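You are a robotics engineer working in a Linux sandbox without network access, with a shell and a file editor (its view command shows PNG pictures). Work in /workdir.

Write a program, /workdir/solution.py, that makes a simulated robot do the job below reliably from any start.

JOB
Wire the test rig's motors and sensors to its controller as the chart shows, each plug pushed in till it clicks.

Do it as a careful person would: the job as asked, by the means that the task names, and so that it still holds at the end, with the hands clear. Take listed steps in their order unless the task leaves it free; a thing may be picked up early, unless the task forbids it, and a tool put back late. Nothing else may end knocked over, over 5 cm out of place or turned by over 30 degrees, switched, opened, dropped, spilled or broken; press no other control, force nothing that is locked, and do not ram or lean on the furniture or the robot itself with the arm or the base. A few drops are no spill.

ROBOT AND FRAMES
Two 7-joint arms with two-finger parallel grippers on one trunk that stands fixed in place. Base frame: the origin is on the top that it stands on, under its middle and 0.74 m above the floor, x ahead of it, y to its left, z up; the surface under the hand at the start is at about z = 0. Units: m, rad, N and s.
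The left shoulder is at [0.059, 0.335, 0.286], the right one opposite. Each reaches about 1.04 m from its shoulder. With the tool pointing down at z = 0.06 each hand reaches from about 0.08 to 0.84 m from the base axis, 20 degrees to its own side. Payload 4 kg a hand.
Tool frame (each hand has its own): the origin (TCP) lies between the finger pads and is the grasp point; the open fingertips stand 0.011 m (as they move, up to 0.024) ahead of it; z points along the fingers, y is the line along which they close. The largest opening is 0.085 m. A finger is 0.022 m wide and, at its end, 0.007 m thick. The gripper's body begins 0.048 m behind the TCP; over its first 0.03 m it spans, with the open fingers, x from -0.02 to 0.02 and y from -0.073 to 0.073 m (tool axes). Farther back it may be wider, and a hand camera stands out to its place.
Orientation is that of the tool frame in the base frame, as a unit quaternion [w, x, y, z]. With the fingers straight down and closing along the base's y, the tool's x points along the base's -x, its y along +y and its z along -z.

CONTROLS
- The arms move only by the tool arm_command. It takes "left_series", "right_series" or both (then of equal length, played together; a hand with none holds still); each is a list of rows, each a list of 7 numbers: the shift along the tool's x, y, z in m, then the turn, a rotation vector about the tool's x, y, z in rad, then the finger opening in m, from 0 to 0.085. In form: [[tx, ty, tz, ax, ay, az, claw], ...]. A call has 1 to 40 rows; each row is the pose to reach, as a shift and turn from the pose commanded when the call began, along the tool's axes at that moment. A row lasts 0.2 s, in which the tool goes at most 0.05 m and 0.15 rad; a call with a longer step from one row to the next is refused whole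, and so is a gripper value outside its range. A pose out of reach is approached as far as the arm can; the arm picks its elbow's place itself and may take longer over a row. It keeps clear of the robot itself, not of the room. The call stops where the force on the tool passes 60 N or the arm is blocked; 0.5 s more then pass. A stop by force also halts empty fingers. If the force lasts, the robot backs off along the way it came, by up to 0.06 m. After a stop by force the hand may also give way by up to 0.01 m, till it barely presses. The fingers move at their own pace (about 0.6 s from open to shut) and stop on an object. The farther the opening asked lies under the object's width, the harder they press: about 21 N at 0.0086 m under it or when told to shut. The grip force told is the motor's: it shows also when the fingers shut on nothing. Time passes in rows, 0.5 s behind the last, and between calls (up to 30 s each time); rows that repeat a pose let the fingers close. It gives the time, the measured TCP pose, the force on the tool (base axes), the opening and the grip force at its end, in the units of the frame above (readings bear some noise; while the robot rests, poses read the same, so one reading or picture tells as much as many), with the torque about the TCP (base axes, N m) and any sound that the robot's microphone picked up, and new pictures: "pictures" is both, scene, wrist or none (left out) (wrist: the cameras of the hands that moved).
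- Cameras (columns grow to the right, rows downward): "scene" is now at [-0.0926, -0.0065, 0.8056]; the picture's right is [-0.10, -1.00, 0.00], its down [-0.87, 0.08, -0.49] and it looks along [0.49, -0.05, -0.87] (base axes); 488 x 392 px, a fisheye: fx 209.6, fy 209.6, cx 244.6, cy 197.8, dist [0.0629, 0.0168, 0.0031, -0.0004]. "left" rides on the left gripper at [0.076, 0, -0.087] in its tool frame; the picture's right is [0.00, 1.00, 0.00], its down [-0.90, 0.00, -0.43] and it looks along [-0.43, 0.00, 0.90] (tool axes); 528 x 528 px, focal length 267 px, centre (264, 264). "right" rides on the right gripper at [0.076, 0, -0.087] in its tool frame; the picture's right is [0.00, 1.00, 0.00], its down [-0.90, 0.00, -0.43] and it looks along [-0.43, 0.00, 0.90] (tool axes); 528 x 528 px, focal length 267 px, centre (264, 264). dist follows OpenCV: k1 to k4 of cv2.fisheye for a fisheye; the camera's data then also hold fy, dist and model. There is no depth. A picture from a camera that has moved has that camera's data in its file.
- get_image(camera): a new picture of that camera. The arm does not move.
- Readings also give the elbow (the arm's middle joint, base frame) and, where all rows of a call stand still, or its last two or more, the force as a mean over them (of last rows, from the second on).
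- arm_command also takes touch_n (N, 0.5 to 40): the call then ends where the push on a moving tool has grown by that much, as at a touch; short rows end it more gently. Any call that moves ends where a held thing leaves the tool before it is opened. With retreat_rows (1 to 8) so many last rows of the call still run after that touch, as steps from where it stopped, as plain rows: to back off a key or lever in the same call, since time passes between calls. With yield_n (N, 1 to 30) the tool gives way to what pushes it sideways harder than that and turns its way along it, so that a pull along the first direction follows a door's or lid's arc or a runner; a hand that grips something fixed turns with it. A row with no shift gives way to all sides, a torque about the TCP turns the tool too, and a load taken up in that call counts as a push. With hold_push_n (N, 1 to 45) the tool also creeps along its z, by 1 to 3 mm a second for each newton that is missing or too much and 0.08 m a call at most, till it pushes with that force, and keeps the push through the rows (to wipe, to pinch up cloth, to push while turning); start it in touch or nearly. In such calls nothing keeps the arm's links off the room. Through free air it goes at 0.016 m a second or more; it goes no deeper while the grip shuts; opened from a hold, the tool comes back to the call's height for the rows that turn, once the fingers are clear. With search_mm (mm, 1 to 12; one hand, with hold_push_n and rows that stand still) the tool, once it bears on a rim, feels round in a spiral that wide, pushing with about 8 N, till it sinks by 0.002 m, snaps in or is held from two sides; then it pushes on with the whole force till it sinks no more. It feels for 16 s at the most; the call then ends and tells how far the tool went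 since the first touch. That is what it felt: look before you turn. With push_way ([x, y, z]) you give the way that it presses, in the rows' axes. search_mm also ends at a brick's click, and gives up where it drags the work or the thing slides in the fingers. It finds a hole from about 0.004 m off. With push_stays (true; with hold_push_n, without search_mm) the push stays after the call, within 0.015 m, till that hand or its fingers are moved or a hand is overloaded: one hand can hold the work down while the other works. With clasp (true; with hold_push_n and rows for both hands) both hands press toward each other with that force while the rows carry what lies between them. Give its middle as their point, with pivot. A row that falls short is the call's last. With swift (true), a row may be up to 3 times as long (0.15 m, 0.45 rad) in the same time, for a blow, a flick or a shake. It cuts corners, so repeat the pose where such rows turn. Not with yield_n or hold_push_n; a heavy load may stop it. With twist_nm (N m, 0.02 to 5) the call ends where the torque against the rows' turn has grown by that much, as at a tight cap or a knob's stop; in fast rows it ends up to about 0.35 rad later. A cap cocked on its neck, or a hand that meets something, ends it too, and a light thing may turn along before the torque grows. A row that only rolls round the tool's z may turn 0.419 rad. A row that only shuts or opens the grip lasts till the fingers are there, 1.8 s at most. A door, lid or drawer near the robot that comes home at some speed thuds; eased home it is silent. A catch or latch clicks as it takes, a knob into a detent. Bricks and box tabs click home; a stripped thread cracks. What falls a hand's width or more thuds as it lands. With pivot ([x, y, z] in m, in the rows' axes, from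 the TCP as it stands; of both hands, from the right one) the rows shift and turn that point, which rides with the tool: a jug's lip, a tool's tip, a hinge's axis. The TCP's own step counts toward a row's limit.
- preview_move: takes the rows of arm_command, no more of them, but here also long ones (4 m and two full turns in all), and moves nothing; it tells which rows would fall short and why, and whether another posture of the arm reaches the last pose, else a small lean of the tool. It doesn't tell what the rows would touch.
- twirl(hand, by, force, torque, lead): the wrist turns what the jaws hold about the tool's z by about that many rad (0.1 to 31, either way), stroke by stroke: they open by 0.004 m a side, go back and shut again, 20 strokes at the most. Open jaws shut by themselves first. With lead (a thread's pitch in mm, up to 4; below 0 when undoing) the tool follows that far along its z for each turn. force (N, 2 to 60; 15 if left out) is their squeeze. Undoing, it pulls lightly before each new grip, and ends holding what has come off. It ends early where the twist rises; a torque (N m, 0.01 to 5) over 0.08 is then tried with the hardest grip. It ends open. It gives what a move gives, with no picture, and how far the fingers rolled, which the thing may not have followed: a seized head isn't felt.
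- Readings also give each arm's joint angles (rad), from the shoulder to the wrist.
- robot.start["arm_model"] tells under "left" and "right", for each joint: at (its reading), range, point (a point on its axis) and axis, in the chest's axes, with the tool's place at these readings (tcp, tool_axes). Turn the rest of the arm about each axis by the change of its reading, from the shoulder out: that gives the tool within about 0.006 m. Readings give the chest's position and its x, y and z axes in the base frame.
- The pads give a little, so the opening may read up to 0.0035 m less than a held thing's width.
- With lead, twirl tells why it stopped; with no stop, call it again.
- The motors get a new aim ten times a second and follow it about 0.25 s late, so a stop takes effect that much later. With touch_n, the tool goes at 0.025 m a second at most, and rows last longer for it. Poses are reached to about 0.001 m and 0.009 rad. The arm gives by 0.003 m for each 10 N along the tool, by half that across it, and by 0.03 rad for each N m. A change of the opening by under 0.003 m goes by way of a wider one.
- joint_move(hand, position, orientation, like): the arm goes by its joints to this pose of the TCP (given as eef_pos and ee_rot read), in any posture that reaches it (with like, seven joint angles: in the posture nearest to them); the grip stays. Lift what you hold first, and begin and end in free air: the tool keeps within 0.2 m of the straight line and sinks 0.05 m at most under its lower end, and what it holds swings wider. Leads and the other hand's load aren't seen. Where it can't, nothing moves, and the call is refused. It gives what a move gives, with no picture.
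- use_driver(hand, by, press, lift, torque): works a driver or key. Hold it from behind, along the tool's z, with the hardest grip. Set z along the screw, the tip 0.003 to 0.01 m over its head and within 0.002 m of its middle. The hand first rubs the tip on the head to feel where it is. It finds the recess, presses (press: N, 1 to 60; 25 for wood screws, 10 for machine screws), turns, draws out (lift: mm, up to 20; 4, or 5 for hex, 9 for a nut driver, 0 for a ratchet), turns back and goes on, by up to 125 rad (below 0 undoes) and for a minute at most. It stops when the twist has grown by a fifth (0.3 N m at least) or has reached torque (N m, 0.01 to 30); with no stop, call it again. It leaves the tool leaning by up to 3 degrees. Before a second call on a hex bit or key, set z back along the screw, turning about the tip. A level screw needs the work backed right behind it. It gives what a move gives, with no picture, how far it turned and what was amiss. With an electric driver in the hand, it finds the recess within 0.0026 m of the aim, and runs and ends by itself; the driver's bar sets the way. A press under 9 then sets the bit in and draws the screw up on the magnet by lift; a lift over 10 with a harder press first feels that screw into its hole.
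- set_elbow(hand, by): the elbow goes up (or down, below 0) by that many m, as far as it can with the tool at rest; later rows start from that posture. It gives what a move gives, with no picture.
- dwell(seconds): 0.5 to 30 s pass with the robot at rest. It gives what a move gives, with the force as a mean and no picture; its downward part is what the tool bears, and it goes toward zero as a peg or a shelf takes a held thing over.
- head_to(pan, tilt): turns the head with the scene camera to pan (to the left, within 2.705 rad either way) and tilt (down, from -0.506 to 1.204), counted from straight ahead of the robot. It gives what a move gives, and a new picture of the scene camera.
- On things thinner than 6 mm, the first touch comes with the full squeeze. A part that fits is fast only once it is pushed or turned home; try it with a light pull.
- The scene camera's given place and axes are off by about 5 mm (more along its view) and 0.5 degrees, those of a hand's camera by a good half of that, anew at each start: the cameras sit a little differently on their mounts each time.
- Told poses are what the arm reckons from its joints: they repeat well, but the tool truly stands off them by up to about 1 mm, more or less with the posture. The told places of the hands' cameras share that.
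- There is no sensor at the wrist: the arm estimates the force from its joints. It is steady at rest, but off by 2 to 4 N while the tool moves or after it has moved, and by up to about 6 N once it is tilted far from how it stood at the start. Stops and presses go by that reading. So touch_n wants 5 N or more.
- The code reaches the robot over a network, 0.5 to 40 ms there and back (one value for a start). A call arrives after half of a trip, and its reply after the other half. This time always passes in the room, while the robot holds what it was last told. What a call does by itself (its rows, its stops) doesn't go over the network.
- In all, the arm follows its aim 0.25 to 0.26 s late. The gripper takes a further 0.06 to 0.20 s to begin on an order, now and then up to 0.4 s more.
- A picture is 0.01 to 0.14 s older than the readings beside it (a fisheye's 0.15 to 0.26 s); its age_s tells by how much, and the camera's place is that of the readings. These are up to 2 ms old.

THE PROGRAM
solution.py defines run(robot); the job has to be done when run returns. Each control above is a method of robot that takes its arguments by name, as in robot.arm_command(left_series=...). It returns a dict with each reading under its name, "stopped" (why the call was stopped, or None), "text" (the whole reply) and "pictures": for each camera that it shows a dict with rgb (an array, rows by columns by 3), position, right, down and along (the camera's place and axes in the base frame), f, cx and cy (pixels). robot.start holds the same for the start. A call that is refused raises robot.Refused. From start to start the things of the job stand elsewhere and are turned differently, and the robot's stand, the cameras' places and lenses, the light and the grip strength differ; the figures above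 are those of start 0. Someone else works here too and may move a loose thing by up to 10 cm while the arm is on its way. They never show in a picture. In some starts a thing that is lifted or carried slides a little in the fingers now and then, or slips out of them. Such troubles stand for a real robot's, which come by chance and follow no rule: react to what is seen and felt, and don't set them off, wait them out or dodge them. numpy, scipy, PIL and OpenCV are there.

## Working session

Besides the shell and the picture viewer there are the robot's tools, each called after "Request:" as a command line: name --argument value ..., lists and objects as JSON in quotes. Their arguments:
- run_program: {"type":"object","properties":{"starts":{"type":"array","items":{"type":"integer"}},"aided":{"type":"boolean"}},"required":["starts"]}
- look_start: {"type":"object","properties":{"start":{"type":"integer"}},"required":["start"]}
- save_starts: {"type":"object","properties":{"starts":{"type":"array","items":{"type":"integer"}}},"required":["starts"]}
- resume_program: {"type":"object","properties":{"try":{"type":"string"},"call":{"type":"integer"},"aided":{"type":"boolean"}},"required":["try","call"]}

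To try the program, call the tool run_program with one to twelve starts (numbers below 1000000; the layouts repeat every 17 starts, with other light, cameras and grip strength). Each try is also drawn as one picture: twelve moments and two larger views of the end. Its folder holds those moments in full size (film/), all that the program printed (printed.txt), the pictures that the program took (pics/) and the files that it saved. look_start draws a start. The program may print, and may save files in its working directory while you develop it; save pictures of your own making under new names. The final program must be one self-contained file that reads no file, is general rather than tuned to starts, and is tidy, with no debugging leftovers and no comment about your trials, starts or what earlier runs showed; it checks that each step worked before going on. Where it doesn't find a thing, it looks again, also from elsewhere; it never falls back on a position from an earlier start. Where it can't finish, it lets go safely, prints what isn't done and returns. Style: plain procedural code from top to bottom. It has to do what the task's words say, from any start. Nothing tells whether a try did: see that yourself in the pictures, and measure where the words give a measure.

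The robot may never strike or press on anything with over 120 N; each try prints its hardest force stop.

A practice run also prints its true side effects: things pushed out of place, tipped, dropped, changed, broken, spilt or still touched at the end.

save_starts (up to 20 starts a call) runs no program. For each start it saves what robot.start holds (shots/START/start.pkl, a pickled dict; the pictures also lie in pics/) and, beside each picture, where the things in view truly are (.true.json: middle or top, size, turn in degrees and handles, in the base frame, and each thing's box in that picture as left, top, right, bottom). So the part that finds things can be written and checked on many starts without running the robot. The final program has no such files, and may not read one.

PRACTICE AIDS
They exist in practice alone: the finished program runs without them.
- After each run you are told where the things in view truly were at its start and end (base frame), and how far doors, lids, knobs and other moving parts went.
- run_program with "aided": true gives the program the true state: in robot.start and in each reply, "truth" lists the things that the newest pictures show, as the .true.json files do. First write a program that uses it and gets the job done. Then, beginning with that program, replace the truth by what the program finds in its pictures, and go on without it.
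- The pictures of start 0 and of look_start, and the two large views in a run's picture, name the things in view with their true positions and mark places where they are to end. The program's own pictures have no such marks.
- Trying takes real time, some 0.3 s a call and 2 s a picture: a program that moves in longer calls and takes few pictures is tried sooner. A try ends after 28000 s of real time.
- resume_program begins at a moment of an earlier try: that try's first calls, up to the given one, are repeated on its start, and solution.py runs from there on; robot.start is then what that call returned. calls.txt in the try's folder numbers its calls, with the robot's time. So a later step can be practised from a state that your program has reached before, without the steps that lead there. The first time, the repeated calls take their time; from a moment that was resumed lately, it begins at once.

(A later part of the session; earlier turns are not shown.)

View /workdir/tmp/g.png

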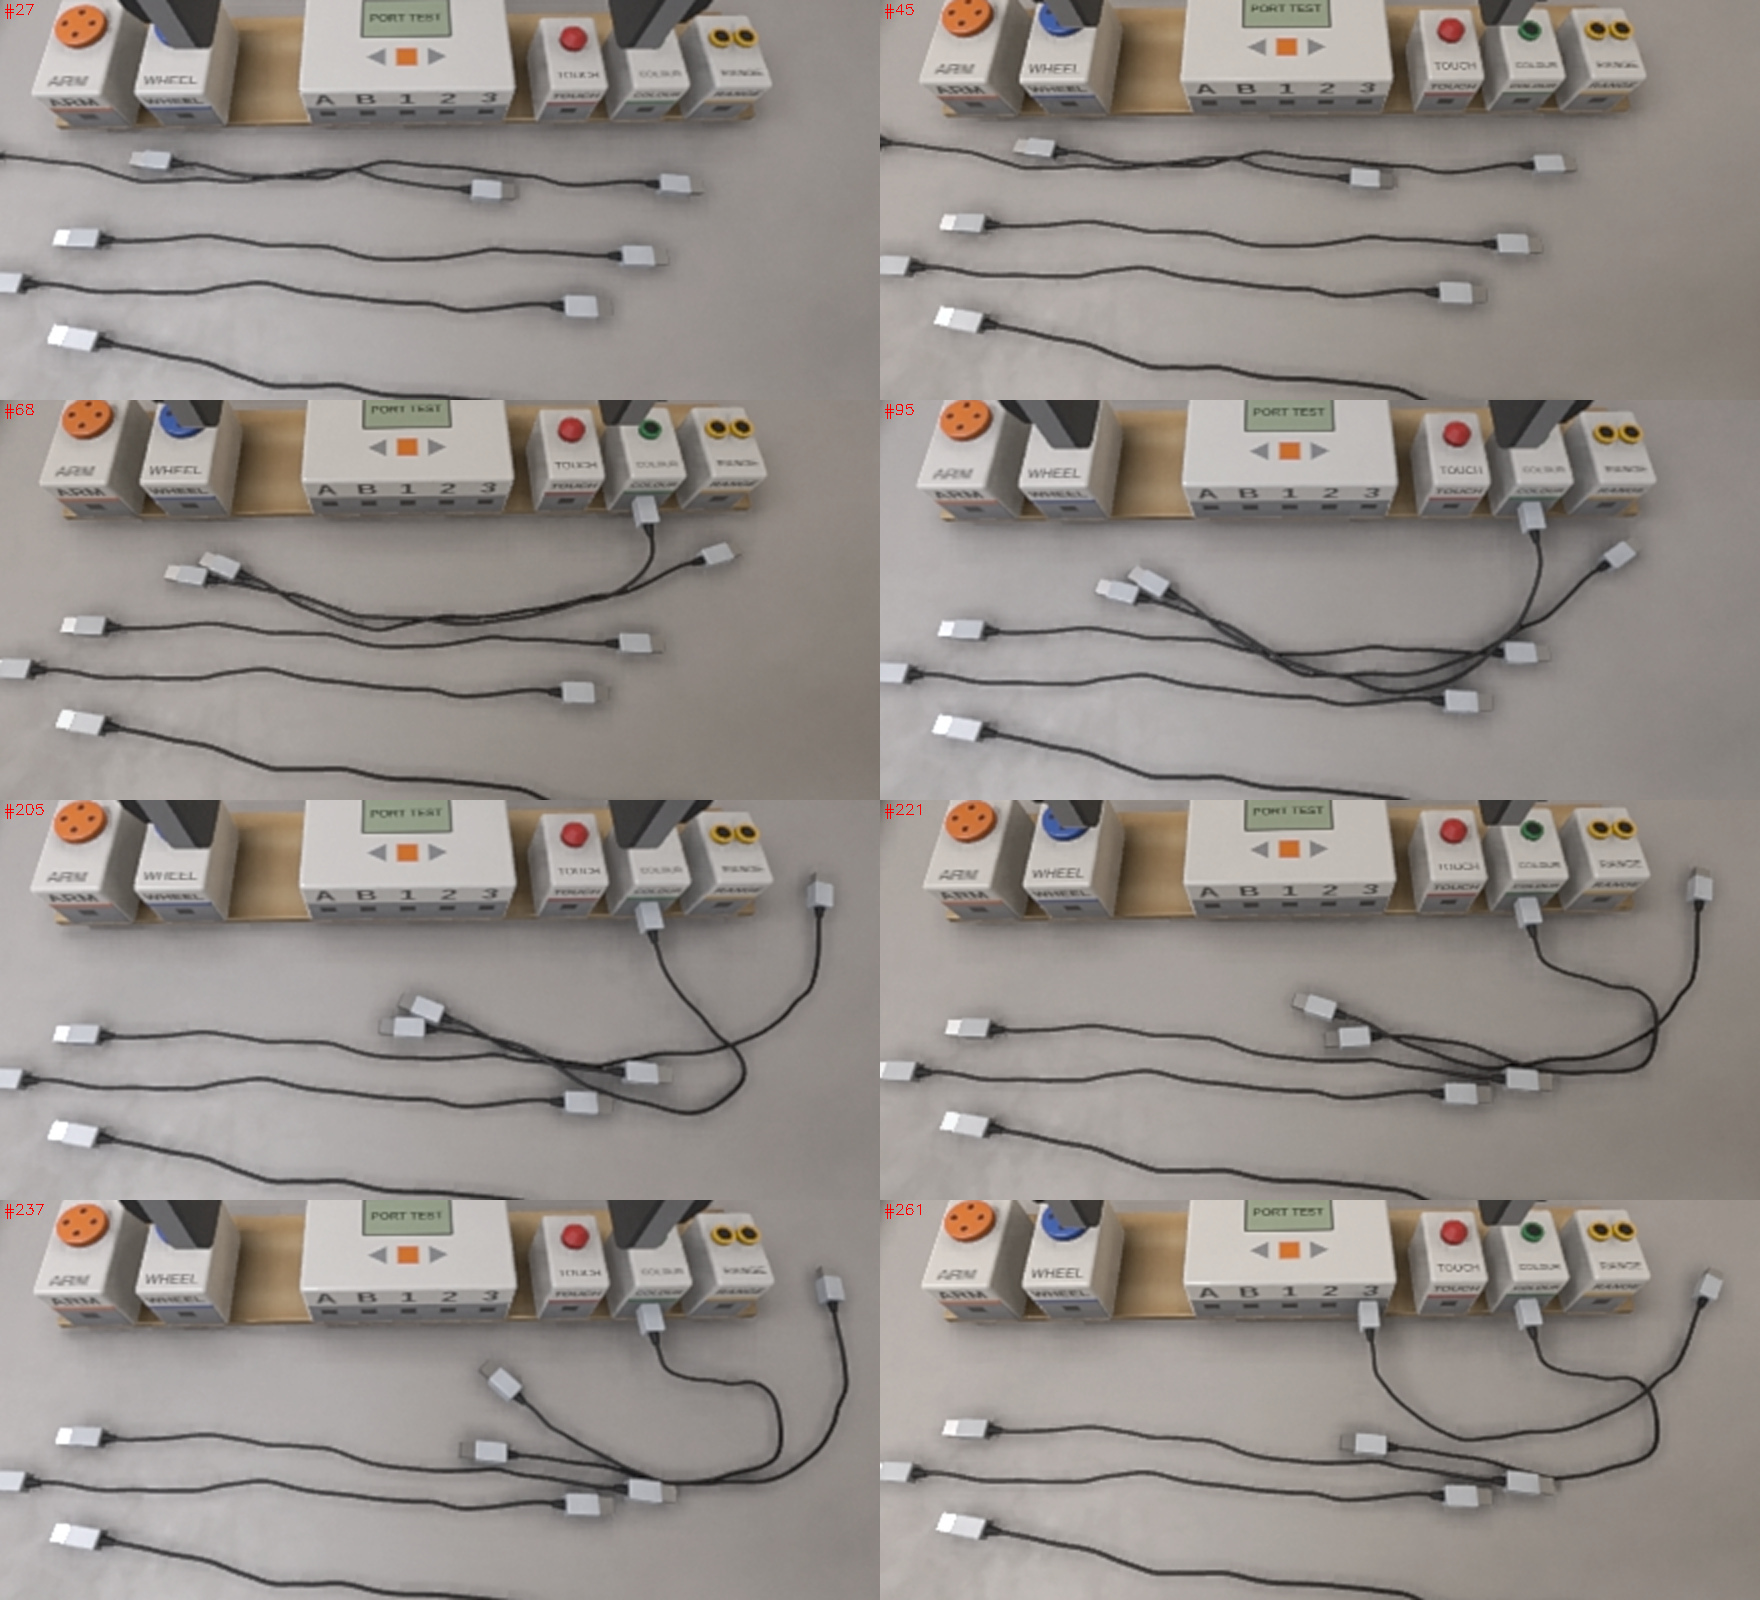

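```bash
cd /workdir && wc -l src/*.py && cat src/e_plan.py
```

```text
  149 src/a_motion.py
   96 src/b_camera.py
  196 src/c_rig.py
  146 src/d_leads.py
   50 src/dev.py
  313 src/e_plan.py
  711 src/f_skills.py
 1661 total


# ---------------------------------------------------------------- what the hands can do

def seat(socket, short=0.0):
    """A plug's place in a socket, or so many m short of it."""
    return {"at": rig_point(-BODY[0] / 2 - short, socket["left"], SOCKET_Z), "yaw": state["rig"]["yaw"]}


def grip_of(thing):
    """How a thing is taken: a plug by its body, unless it says by its boot, or a spot of cable."""
    return thing.get("by", "body")


def grasp_pose(thing, pitch, roll=0.0):
    """The hand's pose for taking a plug from the table, or a spot of cable, which it may also take turned about."""
    axes, grip = tool(thing["yaw"] + thing.get("turn", 0.0), pitch, roll), GRIPS[grip_of(thing)]
    z = max(grip["z"], 0.0004 + 0.015 * abs(np.sin(roll))) + 0.011 * abs(np.sin(pitch))
    return beside(thing, grip["ahead"], 0.0, z) - TIP * axes[:, 2], axes


def carrying_pose(plug, pitch):
    """The hand's pose when the plug that it took from the table is at this place."""
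    position, axes = grasp_pose(plug, pitch)
    return position + (plug["at"][2] - BODY[2] / 2) * UP, axes


def within_reach(hand, position, axes):
    """Whether an arm reaches a pose without leaning back, with room between the hand and the robot's mast and arms."""
    wrist = position - WRIST * axes[:, 2] - state["shoulder"][hand]
    if (not 0.252 < np.linalg.norm(wrist) < 0.725 or np.linalg.norm(wrist - UPPER_ARM * UP) < 0.26
            or not -0.9 < -SIDE[hand] * yaw_of(axes) < 3.0):
        return False
    points = position + np.vstack([HAND_OUTLINE, WRIST_OUTLINE]) @ axes.T
    posts = [(np.zeros(3), 0.06), (state["shoulder"][hand], 0.065), (state["shoulder"][OTHER[hand]], 0.075)]
    return all(np.linalg.norm((points - post)[:, :2], axis=1).min() > radius for post, radius in posts)


def clear_of_rig(position, axes):
    """Whether the hand has room beside the rig, the plugs in it and the chart, and stays over the work area."""
    points = np.stack(rig_coordinates(position + np.vstack([HAND_OUTLINE, WRIST_OUTLINE]) @ axes.T), 1)
    boxes = [(0, 0.3, 0.0, RIG_LENGTH / 2, BOARD_HEIGHT), (0.14, 0.4, 0.0, 0.22, 0.5)]
    for socket in state["sockets"]:
        boxes += [(0, 0.3, socket["left"], 0.028, RIG_HEIGHT), (0.015, 0.3, socket["left"], 0.028, RIG_HEIGHT + 0.016)]
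        if socket["filled"]:
            boxes.append((-0.036, 0, socket["left"], 0.009, SOCKET_Z + 0.008))
    front, back, middle, half, top = np.array(boxes).T[..., None]
    ahead, left, z = points.T
    outside = np.maximum([np.maximum(front - ahead, ahead - back), abs(left - middle) - half, z - top], 0)
    return abs(left[:len(HAND_OUTLINE)]).max() < 0.49 and np.linalg.norm(outside, axis=0).min() > 0.004


def has_room(hand, position, axes):
    return (within_reach(hand, position, axes) and within_reach(hand, position + 0.08 * UP, axes)
            and clear_of_rig(position, axes))


def can_take(hand, thing, pitch, roll=0.0):
    return has_room(hand, *grasp_pose(thing, pitch, roll))


def can_insert(hand, socket, pitch):
    return pitch >= 0 and all(within_reach(hand, *carrying_pose(seat(socket, short), pitch))
                              for short in (-0.004, STAND_OFF))


def lean_cost(pitch, roll):
    return 0.6 * abs(pitch - PITCHES[0]) + 0.4 * abs(roll) + 2 * abs(pitch * roll) + 0.3 * (abs(roll) > 0.35)


def dark_on_top(patch, plug, aheads, lefts):
    """The share of a part of a plug's top that another cable hides."""
    return (read_map(patch, "dark", beside(plug, *np.meshgrid(aheads, lefts), BODY[2])) > 0.4).mean()


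def crowding(patch, plugs, thing):
    """What lies in the fingers' way round a plug or a spot of cable: 0 for nothing, 1 or more if it is blocked."""
    by = grip_of(thing)
    middle, inner = GRIPS[by]["ahead"], GRIPS[by]["opening"] / 2
    ahead, left = np.meshgrid(middle + np.linspace(-0.013, 0.013, 14), inner + np.linspace(-0.001, 0.01, 8))
    under_fingers = beside(thing, np.vstack([ahead, ahead]), np.vstack([left, -left]), 0.003)
    cables = (read_map(patch, "dark", under_fingers) * read_map(patch, "open", under_fingers) > 0.6).mean()
    along = np.linspace(-BODY[0] / 2 - BOOT, BODY[0] / 2 + NOSE, 20)
    outline = np.outer([-1, 0, 1], np.where(abs(along) < 0.013, BODY[1] / 2, 0.0045))
    room = 1.0
    for other in plugs:
        if by == "cable" or np.linalg.norm(other["at"] - thing["at"]) > 0.004:
            offset = beside(other, np.tile(along, (3, 1)), outline) - thing["at"]
            room = min(room, np.maximum(abs(offset @ heading(thing["yaw"]) - middle) - 0.011,
                                        abs(offset @ leftward(thing["yaw"])) - inner - 0.007).min())
    blocked = 1.0 if room < 0.0015 else 0.2 * (room < 0.005)
    if by == "cable":
        return blocked + 25 * cables
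    covered = 12 * dark_on_top(patch, thing, np.linspace(-0.009, 0.010, 14), np.linspace(-0.005, 0.005, 8))
    if patch["cell"] < 0.001:
        covered += 20 * max(dark_on_top(patch, thing, np.linspace(-0.012, 0.012, 25), side * np.linspace(0.005, 0.0065, 3))
                            for side in (-1, 1))
    return blocked + min(2 * cables, 0.4) + min(covered, 1.0) * (by == "body")


def alongside(patch, way, offset):
    """Where it is dark to the left and to the right of a cable."""
    fine = np.concatenate([np.linspace(a, b, 3, endpoint=False) for a, b in zip(way, way[1:])])
    across = np.cross(np.gradient(fine, axis=0), UP)
    across *= offset / np.linalg.norm(across, axis=1, keepdims=True)
    return 1 * (read_map(patch, "dark", np.array([fine + across, fine - across])) > 0.5)


def crossings(patch, way):
    """How many other strands cross a cable."""
    return np.sum(np.diff(alongside(patch, way, 0.008)) > 0, 1).min()


def loops_over(points, side=0):
    """How many finished leads reach with their loops over any of these points; with a side, only those on the other one."""
    ahead, left, _ = rig_coordinates(points)
    count = 0
    for device, port in state["pairs"]:
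        middle, half = (device["left"] + port["left"]) / 2, abs(device["left"] - port["left"]) / 2
        if device["filled"] and port["filled"] and side * middle <= 0:
            count += np.any((abs(left - middle) < half + 0.02) & (ahead > -np.sqrt((CABLE / 2) ** 2 - half ** 2)))
    return count


def free_room(patch, plug, way):
    """For each cell of the table, the distance to the nearest thing other than this lead."""
    taken = ((patch["dark"] > 0.5) | (cv2.blur(paleness(patch), (3, 3)) > 0.45) | ~patch["open"]).astype(np.uint8)
    own = [(beside(plug, ahead), 0.011) for ahead in (-0.02, -0.012, 0.0, 0.012, 0.02)]
    for point, radius in own + [(point, 0.0045) for point in way[:50]]:
        offset = at_height(patch["view"], point, patch["points"][0, 0, 2]) - patch["points"][0, 0]
        cell = [int(round(offset @ axis / patch["cell"])) for axis in (leftward(patch["yaw"]), heading(patch["yaw"]))]
        cv2.circle(taken, cell, int(round(radius / patch["cell"])), 0, -1)
    return cv2.distanceTransform(1 - taken, cv2.DIST_L2, 5) * patch["cell"]


def moved_along(held, plug, spot):
    """Where the held part of a lead gets to when its plug goes to a spot."""
    behind = np.linalg.norm((held["at"] - plug["at"])[:2])
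    return dict(held, at=beside(spot, -behind, 0.0, held["at"][2]), yaw=spot["yaw"])


def laying_pose(plan, spot):
    """The hand's pose for laying its load on a spot: as it was taken, or leaning far over to tip a plug."""
    if "tipping" not in plan:
        return grasp_pose(moved_along(plan["held"], plan["plug"], spot), plan["pitch"], plan["roll"])
    axes = tool(spot["yaw"], 0.0, plan["tipping"])
    return beside(spot, GRIPS["boot"]["ahead"], 0.0, 0.012) - TIP * axes[:, 2], axes


def likely_spots(scene, plan):
    """Places to which a plug could be shifted: their cost, the place, and the yaw that it will spring back to."""
    patch, plug, held, way = scene["patch"], plan["plug"], plan["held"], plan["way"]
    room, strands = free_room(patch, plug, way), crossings(patch, way)
    behind = np.linalg.norm((held["at"] - plug["at"])[:2])
    pivot = way[min(len(way) - 1, 30 + int(behind / 0.007))]
    root = seat(plan["anchor"], 0.07)["at"] if plan["anchor"] else None
    spots = []
    for offset in (np.indices((25, 25)).reshape(2, -1).T - 12) * 0.015:
        at = plug["at"] + [*offset, 0.0]
        spot = {"at": at, "yaw": np.arctan2(*(plug["at"] - at if behind > 0.09 else at - pivot)[1::-1])}
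        end = moved_along(held, plug, spot)["at"]
        if np.linalg.norm(offset) < 0.035 or abs(wrap(spot["yaw"] - held["yaw"])) > 1.3 or min(at[0], end[0]) < 0.08:
            continue
        if root is not None and np.linalg.norm(end - root) > max(0.29 - behind, np.linalg.norm(held["at"] - root)):
            continue
        free = read_map(patch, room, beside(spot, np.linspace(-0.025, 0.02, 5))).min()
        tail = read_map(patch, room, beside(spot, np.linspace(-0.065, -0.03, 6))).min()
        outward = max(0.0, rig_coordinates(held["at"])[0] - rig_coordinates(end)[0])
        pushed = max(0.0, np.linalg.norm(plug["at"] - pivot) - np.linalg.norm(at - pivot)) * (behind <= 0.09)
        cost = (2 * np.linalg.norm(offset) + 3 * pushed + 40 * max(0, 0.028 - free) + 20 * max(0, 0.012 - tail)
                + 15 * max(0, rig_coordinates(at)[0] + 0.09) + 3 * outward * min(strands, 3))
        if "aside" in plan:
            cost += 30 * max(0, 0.03 - offset @ plan["aside"][:2])
        for bend in (0.0,) if grip_of(held) == "cable" else (0.0, 0.5, -0.5):
            spots.append((cost + 0.6 * abs(bend), dict(spot, yaw=wrap(spot["yaw"] + bend)), wrap(spot["yaw"] + bend / 2)))
    return spots


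def clear_spot(scene, plan):
    """A free place to lay a plug, from which a hand can take it to its socket, or at least shift it on."""
    inserters = [(hand, pitch) for pitch in PITCHES for hand in state["hands"] if can_insert(hand, plan["socket"], pitch)]
    spots = likely_spots(scene, plan)
    ranked = [(cost, spot, yaw, inserters) for cost, spot, yaw in spots]
    ranked += [(cost + 2.5 + abs(yaw), spot, yaw, [(hand, PITCHES[0]) for hand in state["hands"]])
               for cost, spot, yaw in spots]
    for cost, spot, yaw, takers in sorted(ranked, key=lambda entry: entry[0]):
        margins = [{"at": spot["at"] + 0.015 * heading(turn), "yaw": yaw} for turn in np.arange(4) * np.pi / 2]
        if (has_room(plan["hand"], *laying_pose(plan, spot))
                and all(any(can_take(hand, near, pitch) for hand, pitch in takers) for near in margins)):
            return cost, spot
    return np.inf, None


def options(scene, task):
    """Ways to get on with a task: push its plug in, or first shift it by its body, its boot or its cable."""
    plug, way = task["plug"], task["way"]
    boot, found = dict(plug, by="boot"), []
    leans = sorted(((pitch, roll) for pitch in PITCHES + (-0.15, -0.3) for roll in ROLLS), key=lambda lean: lean_cost(*lean))
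    for hand in state["hands"]:
        usable = [lean for lean in leans if can_take(hand, plug, *lean)]
        direct = [lean for lean in usable if task["certain"] and can_insert(hand, task["socket"], lean[0])]
        found += [(1.0 * (abs(lean[1]) > 0.3), "insert", plug, hand, *lean) for lean in direct[:3]]
        found += [(0.35, "shift", plug, hand, *lean) for lean in usable[:2]]
        found += [(0.55, "shift", boot, hand, *lean) for lean in leans
                  if abs(lean[0]) < 0.2 and abs(lean[1]) < 0.25 and can_take(hand, boot, *lean)][:2]
        for k in range(3, min(len(way) - 3, 57), 2):
            spot = {"at": way[k] * [1, 1, 0] + 0.002 * UP, "yaw": np.arctan2(*(way[k - 3] - way[k + 3])[1::-1]), "by": "cable"}
            company = alongside(scene["patch"], way[max(k - 7, 2):k + 8], 0.0055).mean()
            cost = 0.8 + 0.012 * k + 5 * company + 1.5 * loops_over(spot["at"])
            found += [(cost + 0.15 * turn, "shift", dict(spot, turn=turn), hand, 0.0, 0.0) for turn in (0.0, np.pi)
                      if can_take(hand, dict(spot, turn=turn), 0.0)]
    plans = []
    for cost, action, held, hand, pitch, roll in found:
        crowded = crowding(scene["patch"], scene["plugs"], held)
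        cost += task["cost"] + lean_cost(pitch, roll) + crowded + 1.5 * (crowded >= 1)
        cost += sum(0.8 for at, step in state["failures"]
                    if step in (action, grip_of(held)) and np.linalg.norm(at - held["at"]) < 0.015)
        plans.append(dict(task, cost=cost, action=action, held=held, hand=hand, pitch=pitch, roll=roll))
    return plans


# ---------------------------------------------------------------- which plug goes where

def best_matching(costs, without=()):
    """The cheapest way to join the plugs in pairs, but for some: its cost and its pairs."""
    indices = [index for index in range(len(costs)) if index not in without]
    return min((sum(costs[pair] for pair in pairs), pairs) for pairs in matchings(indices))


def least_sum(costs):
    return costs[linear_sum_assignment(costs)].sum()


def recall(known, plugs):
    """The odds against each plug being the one sought, from (plug, odds) as they were known before."""
    moves, odds = np.zeros((max(len(known), len(plugs)), len(plugs))), np.zeros(max(len(known), len(plugs)))
    for j, (before, odds[j]) in enumerate(known):
        moves[j] = [2 * np.log1p(np.sum((plug["at"] - before["at"]) ** 2) / 0.01 ** 2) for plug in plugs]
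    return np.array([min(odds[j] + moves[j, k] + least_sum(np.delete(np.delete(moves, j, 0), k, 1)) for j in range(len(odds)))
                     for k in range(len(plugs))]) - least_sum(moves)


def plug_at_end(way):
    """Where an unseen plug should lie, at the start of this way."""
    yaw = np.arctan2(*(way[0] - way[4])[1::-1])
    return {"at": way[0] * [1, 1, 0] + (BODY[0] / 2 + BOOT) * heading(yaw) + BODY[2] / 2 * UP, "yaw": yaw}


def finishing_task(scene, anchor, socket):
    """Find the free end of the lead that sits in one socket of a pair, by its cable and by what has moved."""
    plugs, task = scene["plugs"], {"socket": socket, "anchor": anchor, "known": anchor["known"], "certain": False, "cost": 0.0}
    traced, likeliest = trace(scene["patch"], scene["layer"], seat(anchor), plugs)
    unseen = dict(task, plug=plug_at_end(likeliest[::-1]), way=likeliest[::-1])
    if not plugs:
        return unseen
    recalled = recall(anchor["known"], plugs)
    odds = recalled + [min(traced[k][0], POOR_WAY) + best_matching(scene["costs"], [k])[0] for k in range(len(plugs))]
    k, odds = odds.argmin(), odds - odds.min()
    cost, way = traced[k]
    log("totals", np.sort(odds)[1:3], cost, recalled[k])
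    if way is None and scene["missing"] and recalled[k] > 2.5:
        return unseen
    certain = np.sum(odds < 3) == 1 and cost + recalled[k] < NO_WAY + 2.5 and (way is not None or not scene["missing"])
    if certain or not scene["missing"]:
        task["known"] = list(zip(plugs, np.minimum(odds if certain else recalled - recalled.min(), 12)))
    likely = state["doubts"] > 5 and np.sum(odds < 3 - 0.25 * state["doubts"]) <= 1
    return dict(task, plug=plugs[k], way=scene["likeliest"][k] if way is None else way[::-1], certain=certain or likely)


def clearing_tasks(scene, task):
    """Shift aside the plugs that hem in a task's plug, each away from it."""
    wanted, tasks = task["plug"], []
    for other, way in zip(scene["plugs"], scene["likeliest"]):
        if crowding(scene["patch"], [other], wanted) > crowding(scene["patch"], [], wanted):
            aside = leftward(wanted["yaw"]) * np.sign((other["at"] - wanted["at"]) @ leftward(wanted["yaw"]))
            tasks.append(dict(task, plug=other, way=way, certain=False, cost=0.5, aside=aside))
    return tasks


def starting_task(scene, k, pair, side):
    """The first end of a loose lead. The device's end comes first, and so do leads that finished loops would bury."""
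    plugs, costs = scene["plugs"], scene["costs"]
    odds = np.array([np.inf if j == k else costs[k, j] + best_matching(costs, [k, j])[0] for j in range(len(plugs))])
    odds -= best_matching(costs)[0]
    way = scene["traced"][k][odds.argmin()][1] if odds.min() < 1 else None
    way = scene["likeliest"][k] if way is None else way
    ahead, left, _ = rig_coordinates(np.array([plugs[k]["at"], *way]))
    socket = pair[0] if side * (left[0] - left[-1]) > 0 else pair[1]
    pushed = max(0.0, 0.31 - np.linalg.norm(way[-1] - seat(socket, 0.05)["at"]))
    cost = (3 * pushed + 20 * np.clip(-ahead.max(), 0.03, 0.08) - 12 * ahead.mean() + 1.5 * (ahead[-1] > -0.015)
            + 2.0 * (socket is pair[1]) + 3.0 * (loops_over(way, side) > 1))
    known = [(plugs[j], min(odds[j], 8.0)) for j in range(len(plugs)) if j != k]
    return {"plug": plugs[k], "way": way, "socket": socket, "anchor": None, "known": known, "certain": True, "cost": cost}


def list_tasks(scene):
    """What could be done next: the free end of a half-wired lead, else the first end of a loose one, side by side in turn."""
    patch, plugs = scene["patch"], scene["plugs"]
    scene["layer"] = cable_layer(patch, plugs)
    traces = [trace(patch, scene["layer"], plug, plugs) for plug in plugs]
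    scene["traced"], scene["likeliest"] = [each[0] for each in traces], [each[1] for each in traces]
    costs = np.array([[min(cost, POOR_WAY) for cost, _ in each] for each in scene["traced"]])
    scene["costs"] = (costs + costs.T) / 2
    begun = [pair if pair[0]["filled"] else pair[::-1] for pair in state["pairs"] if pair[0]["filled"] != pair[1]["filled"]]
    tasks = [finishing_task(scene, *pair) for pair in begun]
    tasks += [each for task in tasks if task["certain"] for each in clearing_tasks(scene, task)]
    for side in () if begun else (1, -1):
        pairs = [(device, port) for device, port in state["pairs"] if side * (device["left"] - port["left"]) > 0]
        waiting = [pair for pair in pairs if not pair[0]["filled"]]
        for k in range(len(plugs) if waiting else 0):
            task = starting_task(scene, k, max(waiting, key=lambda pair: side * pair[1]["left"]), side)
            tasks.append(dict(task, cost=task["cost"] + 1.2 * len(pairs) - 1.8 * len(waiting)))
    return tasks
```

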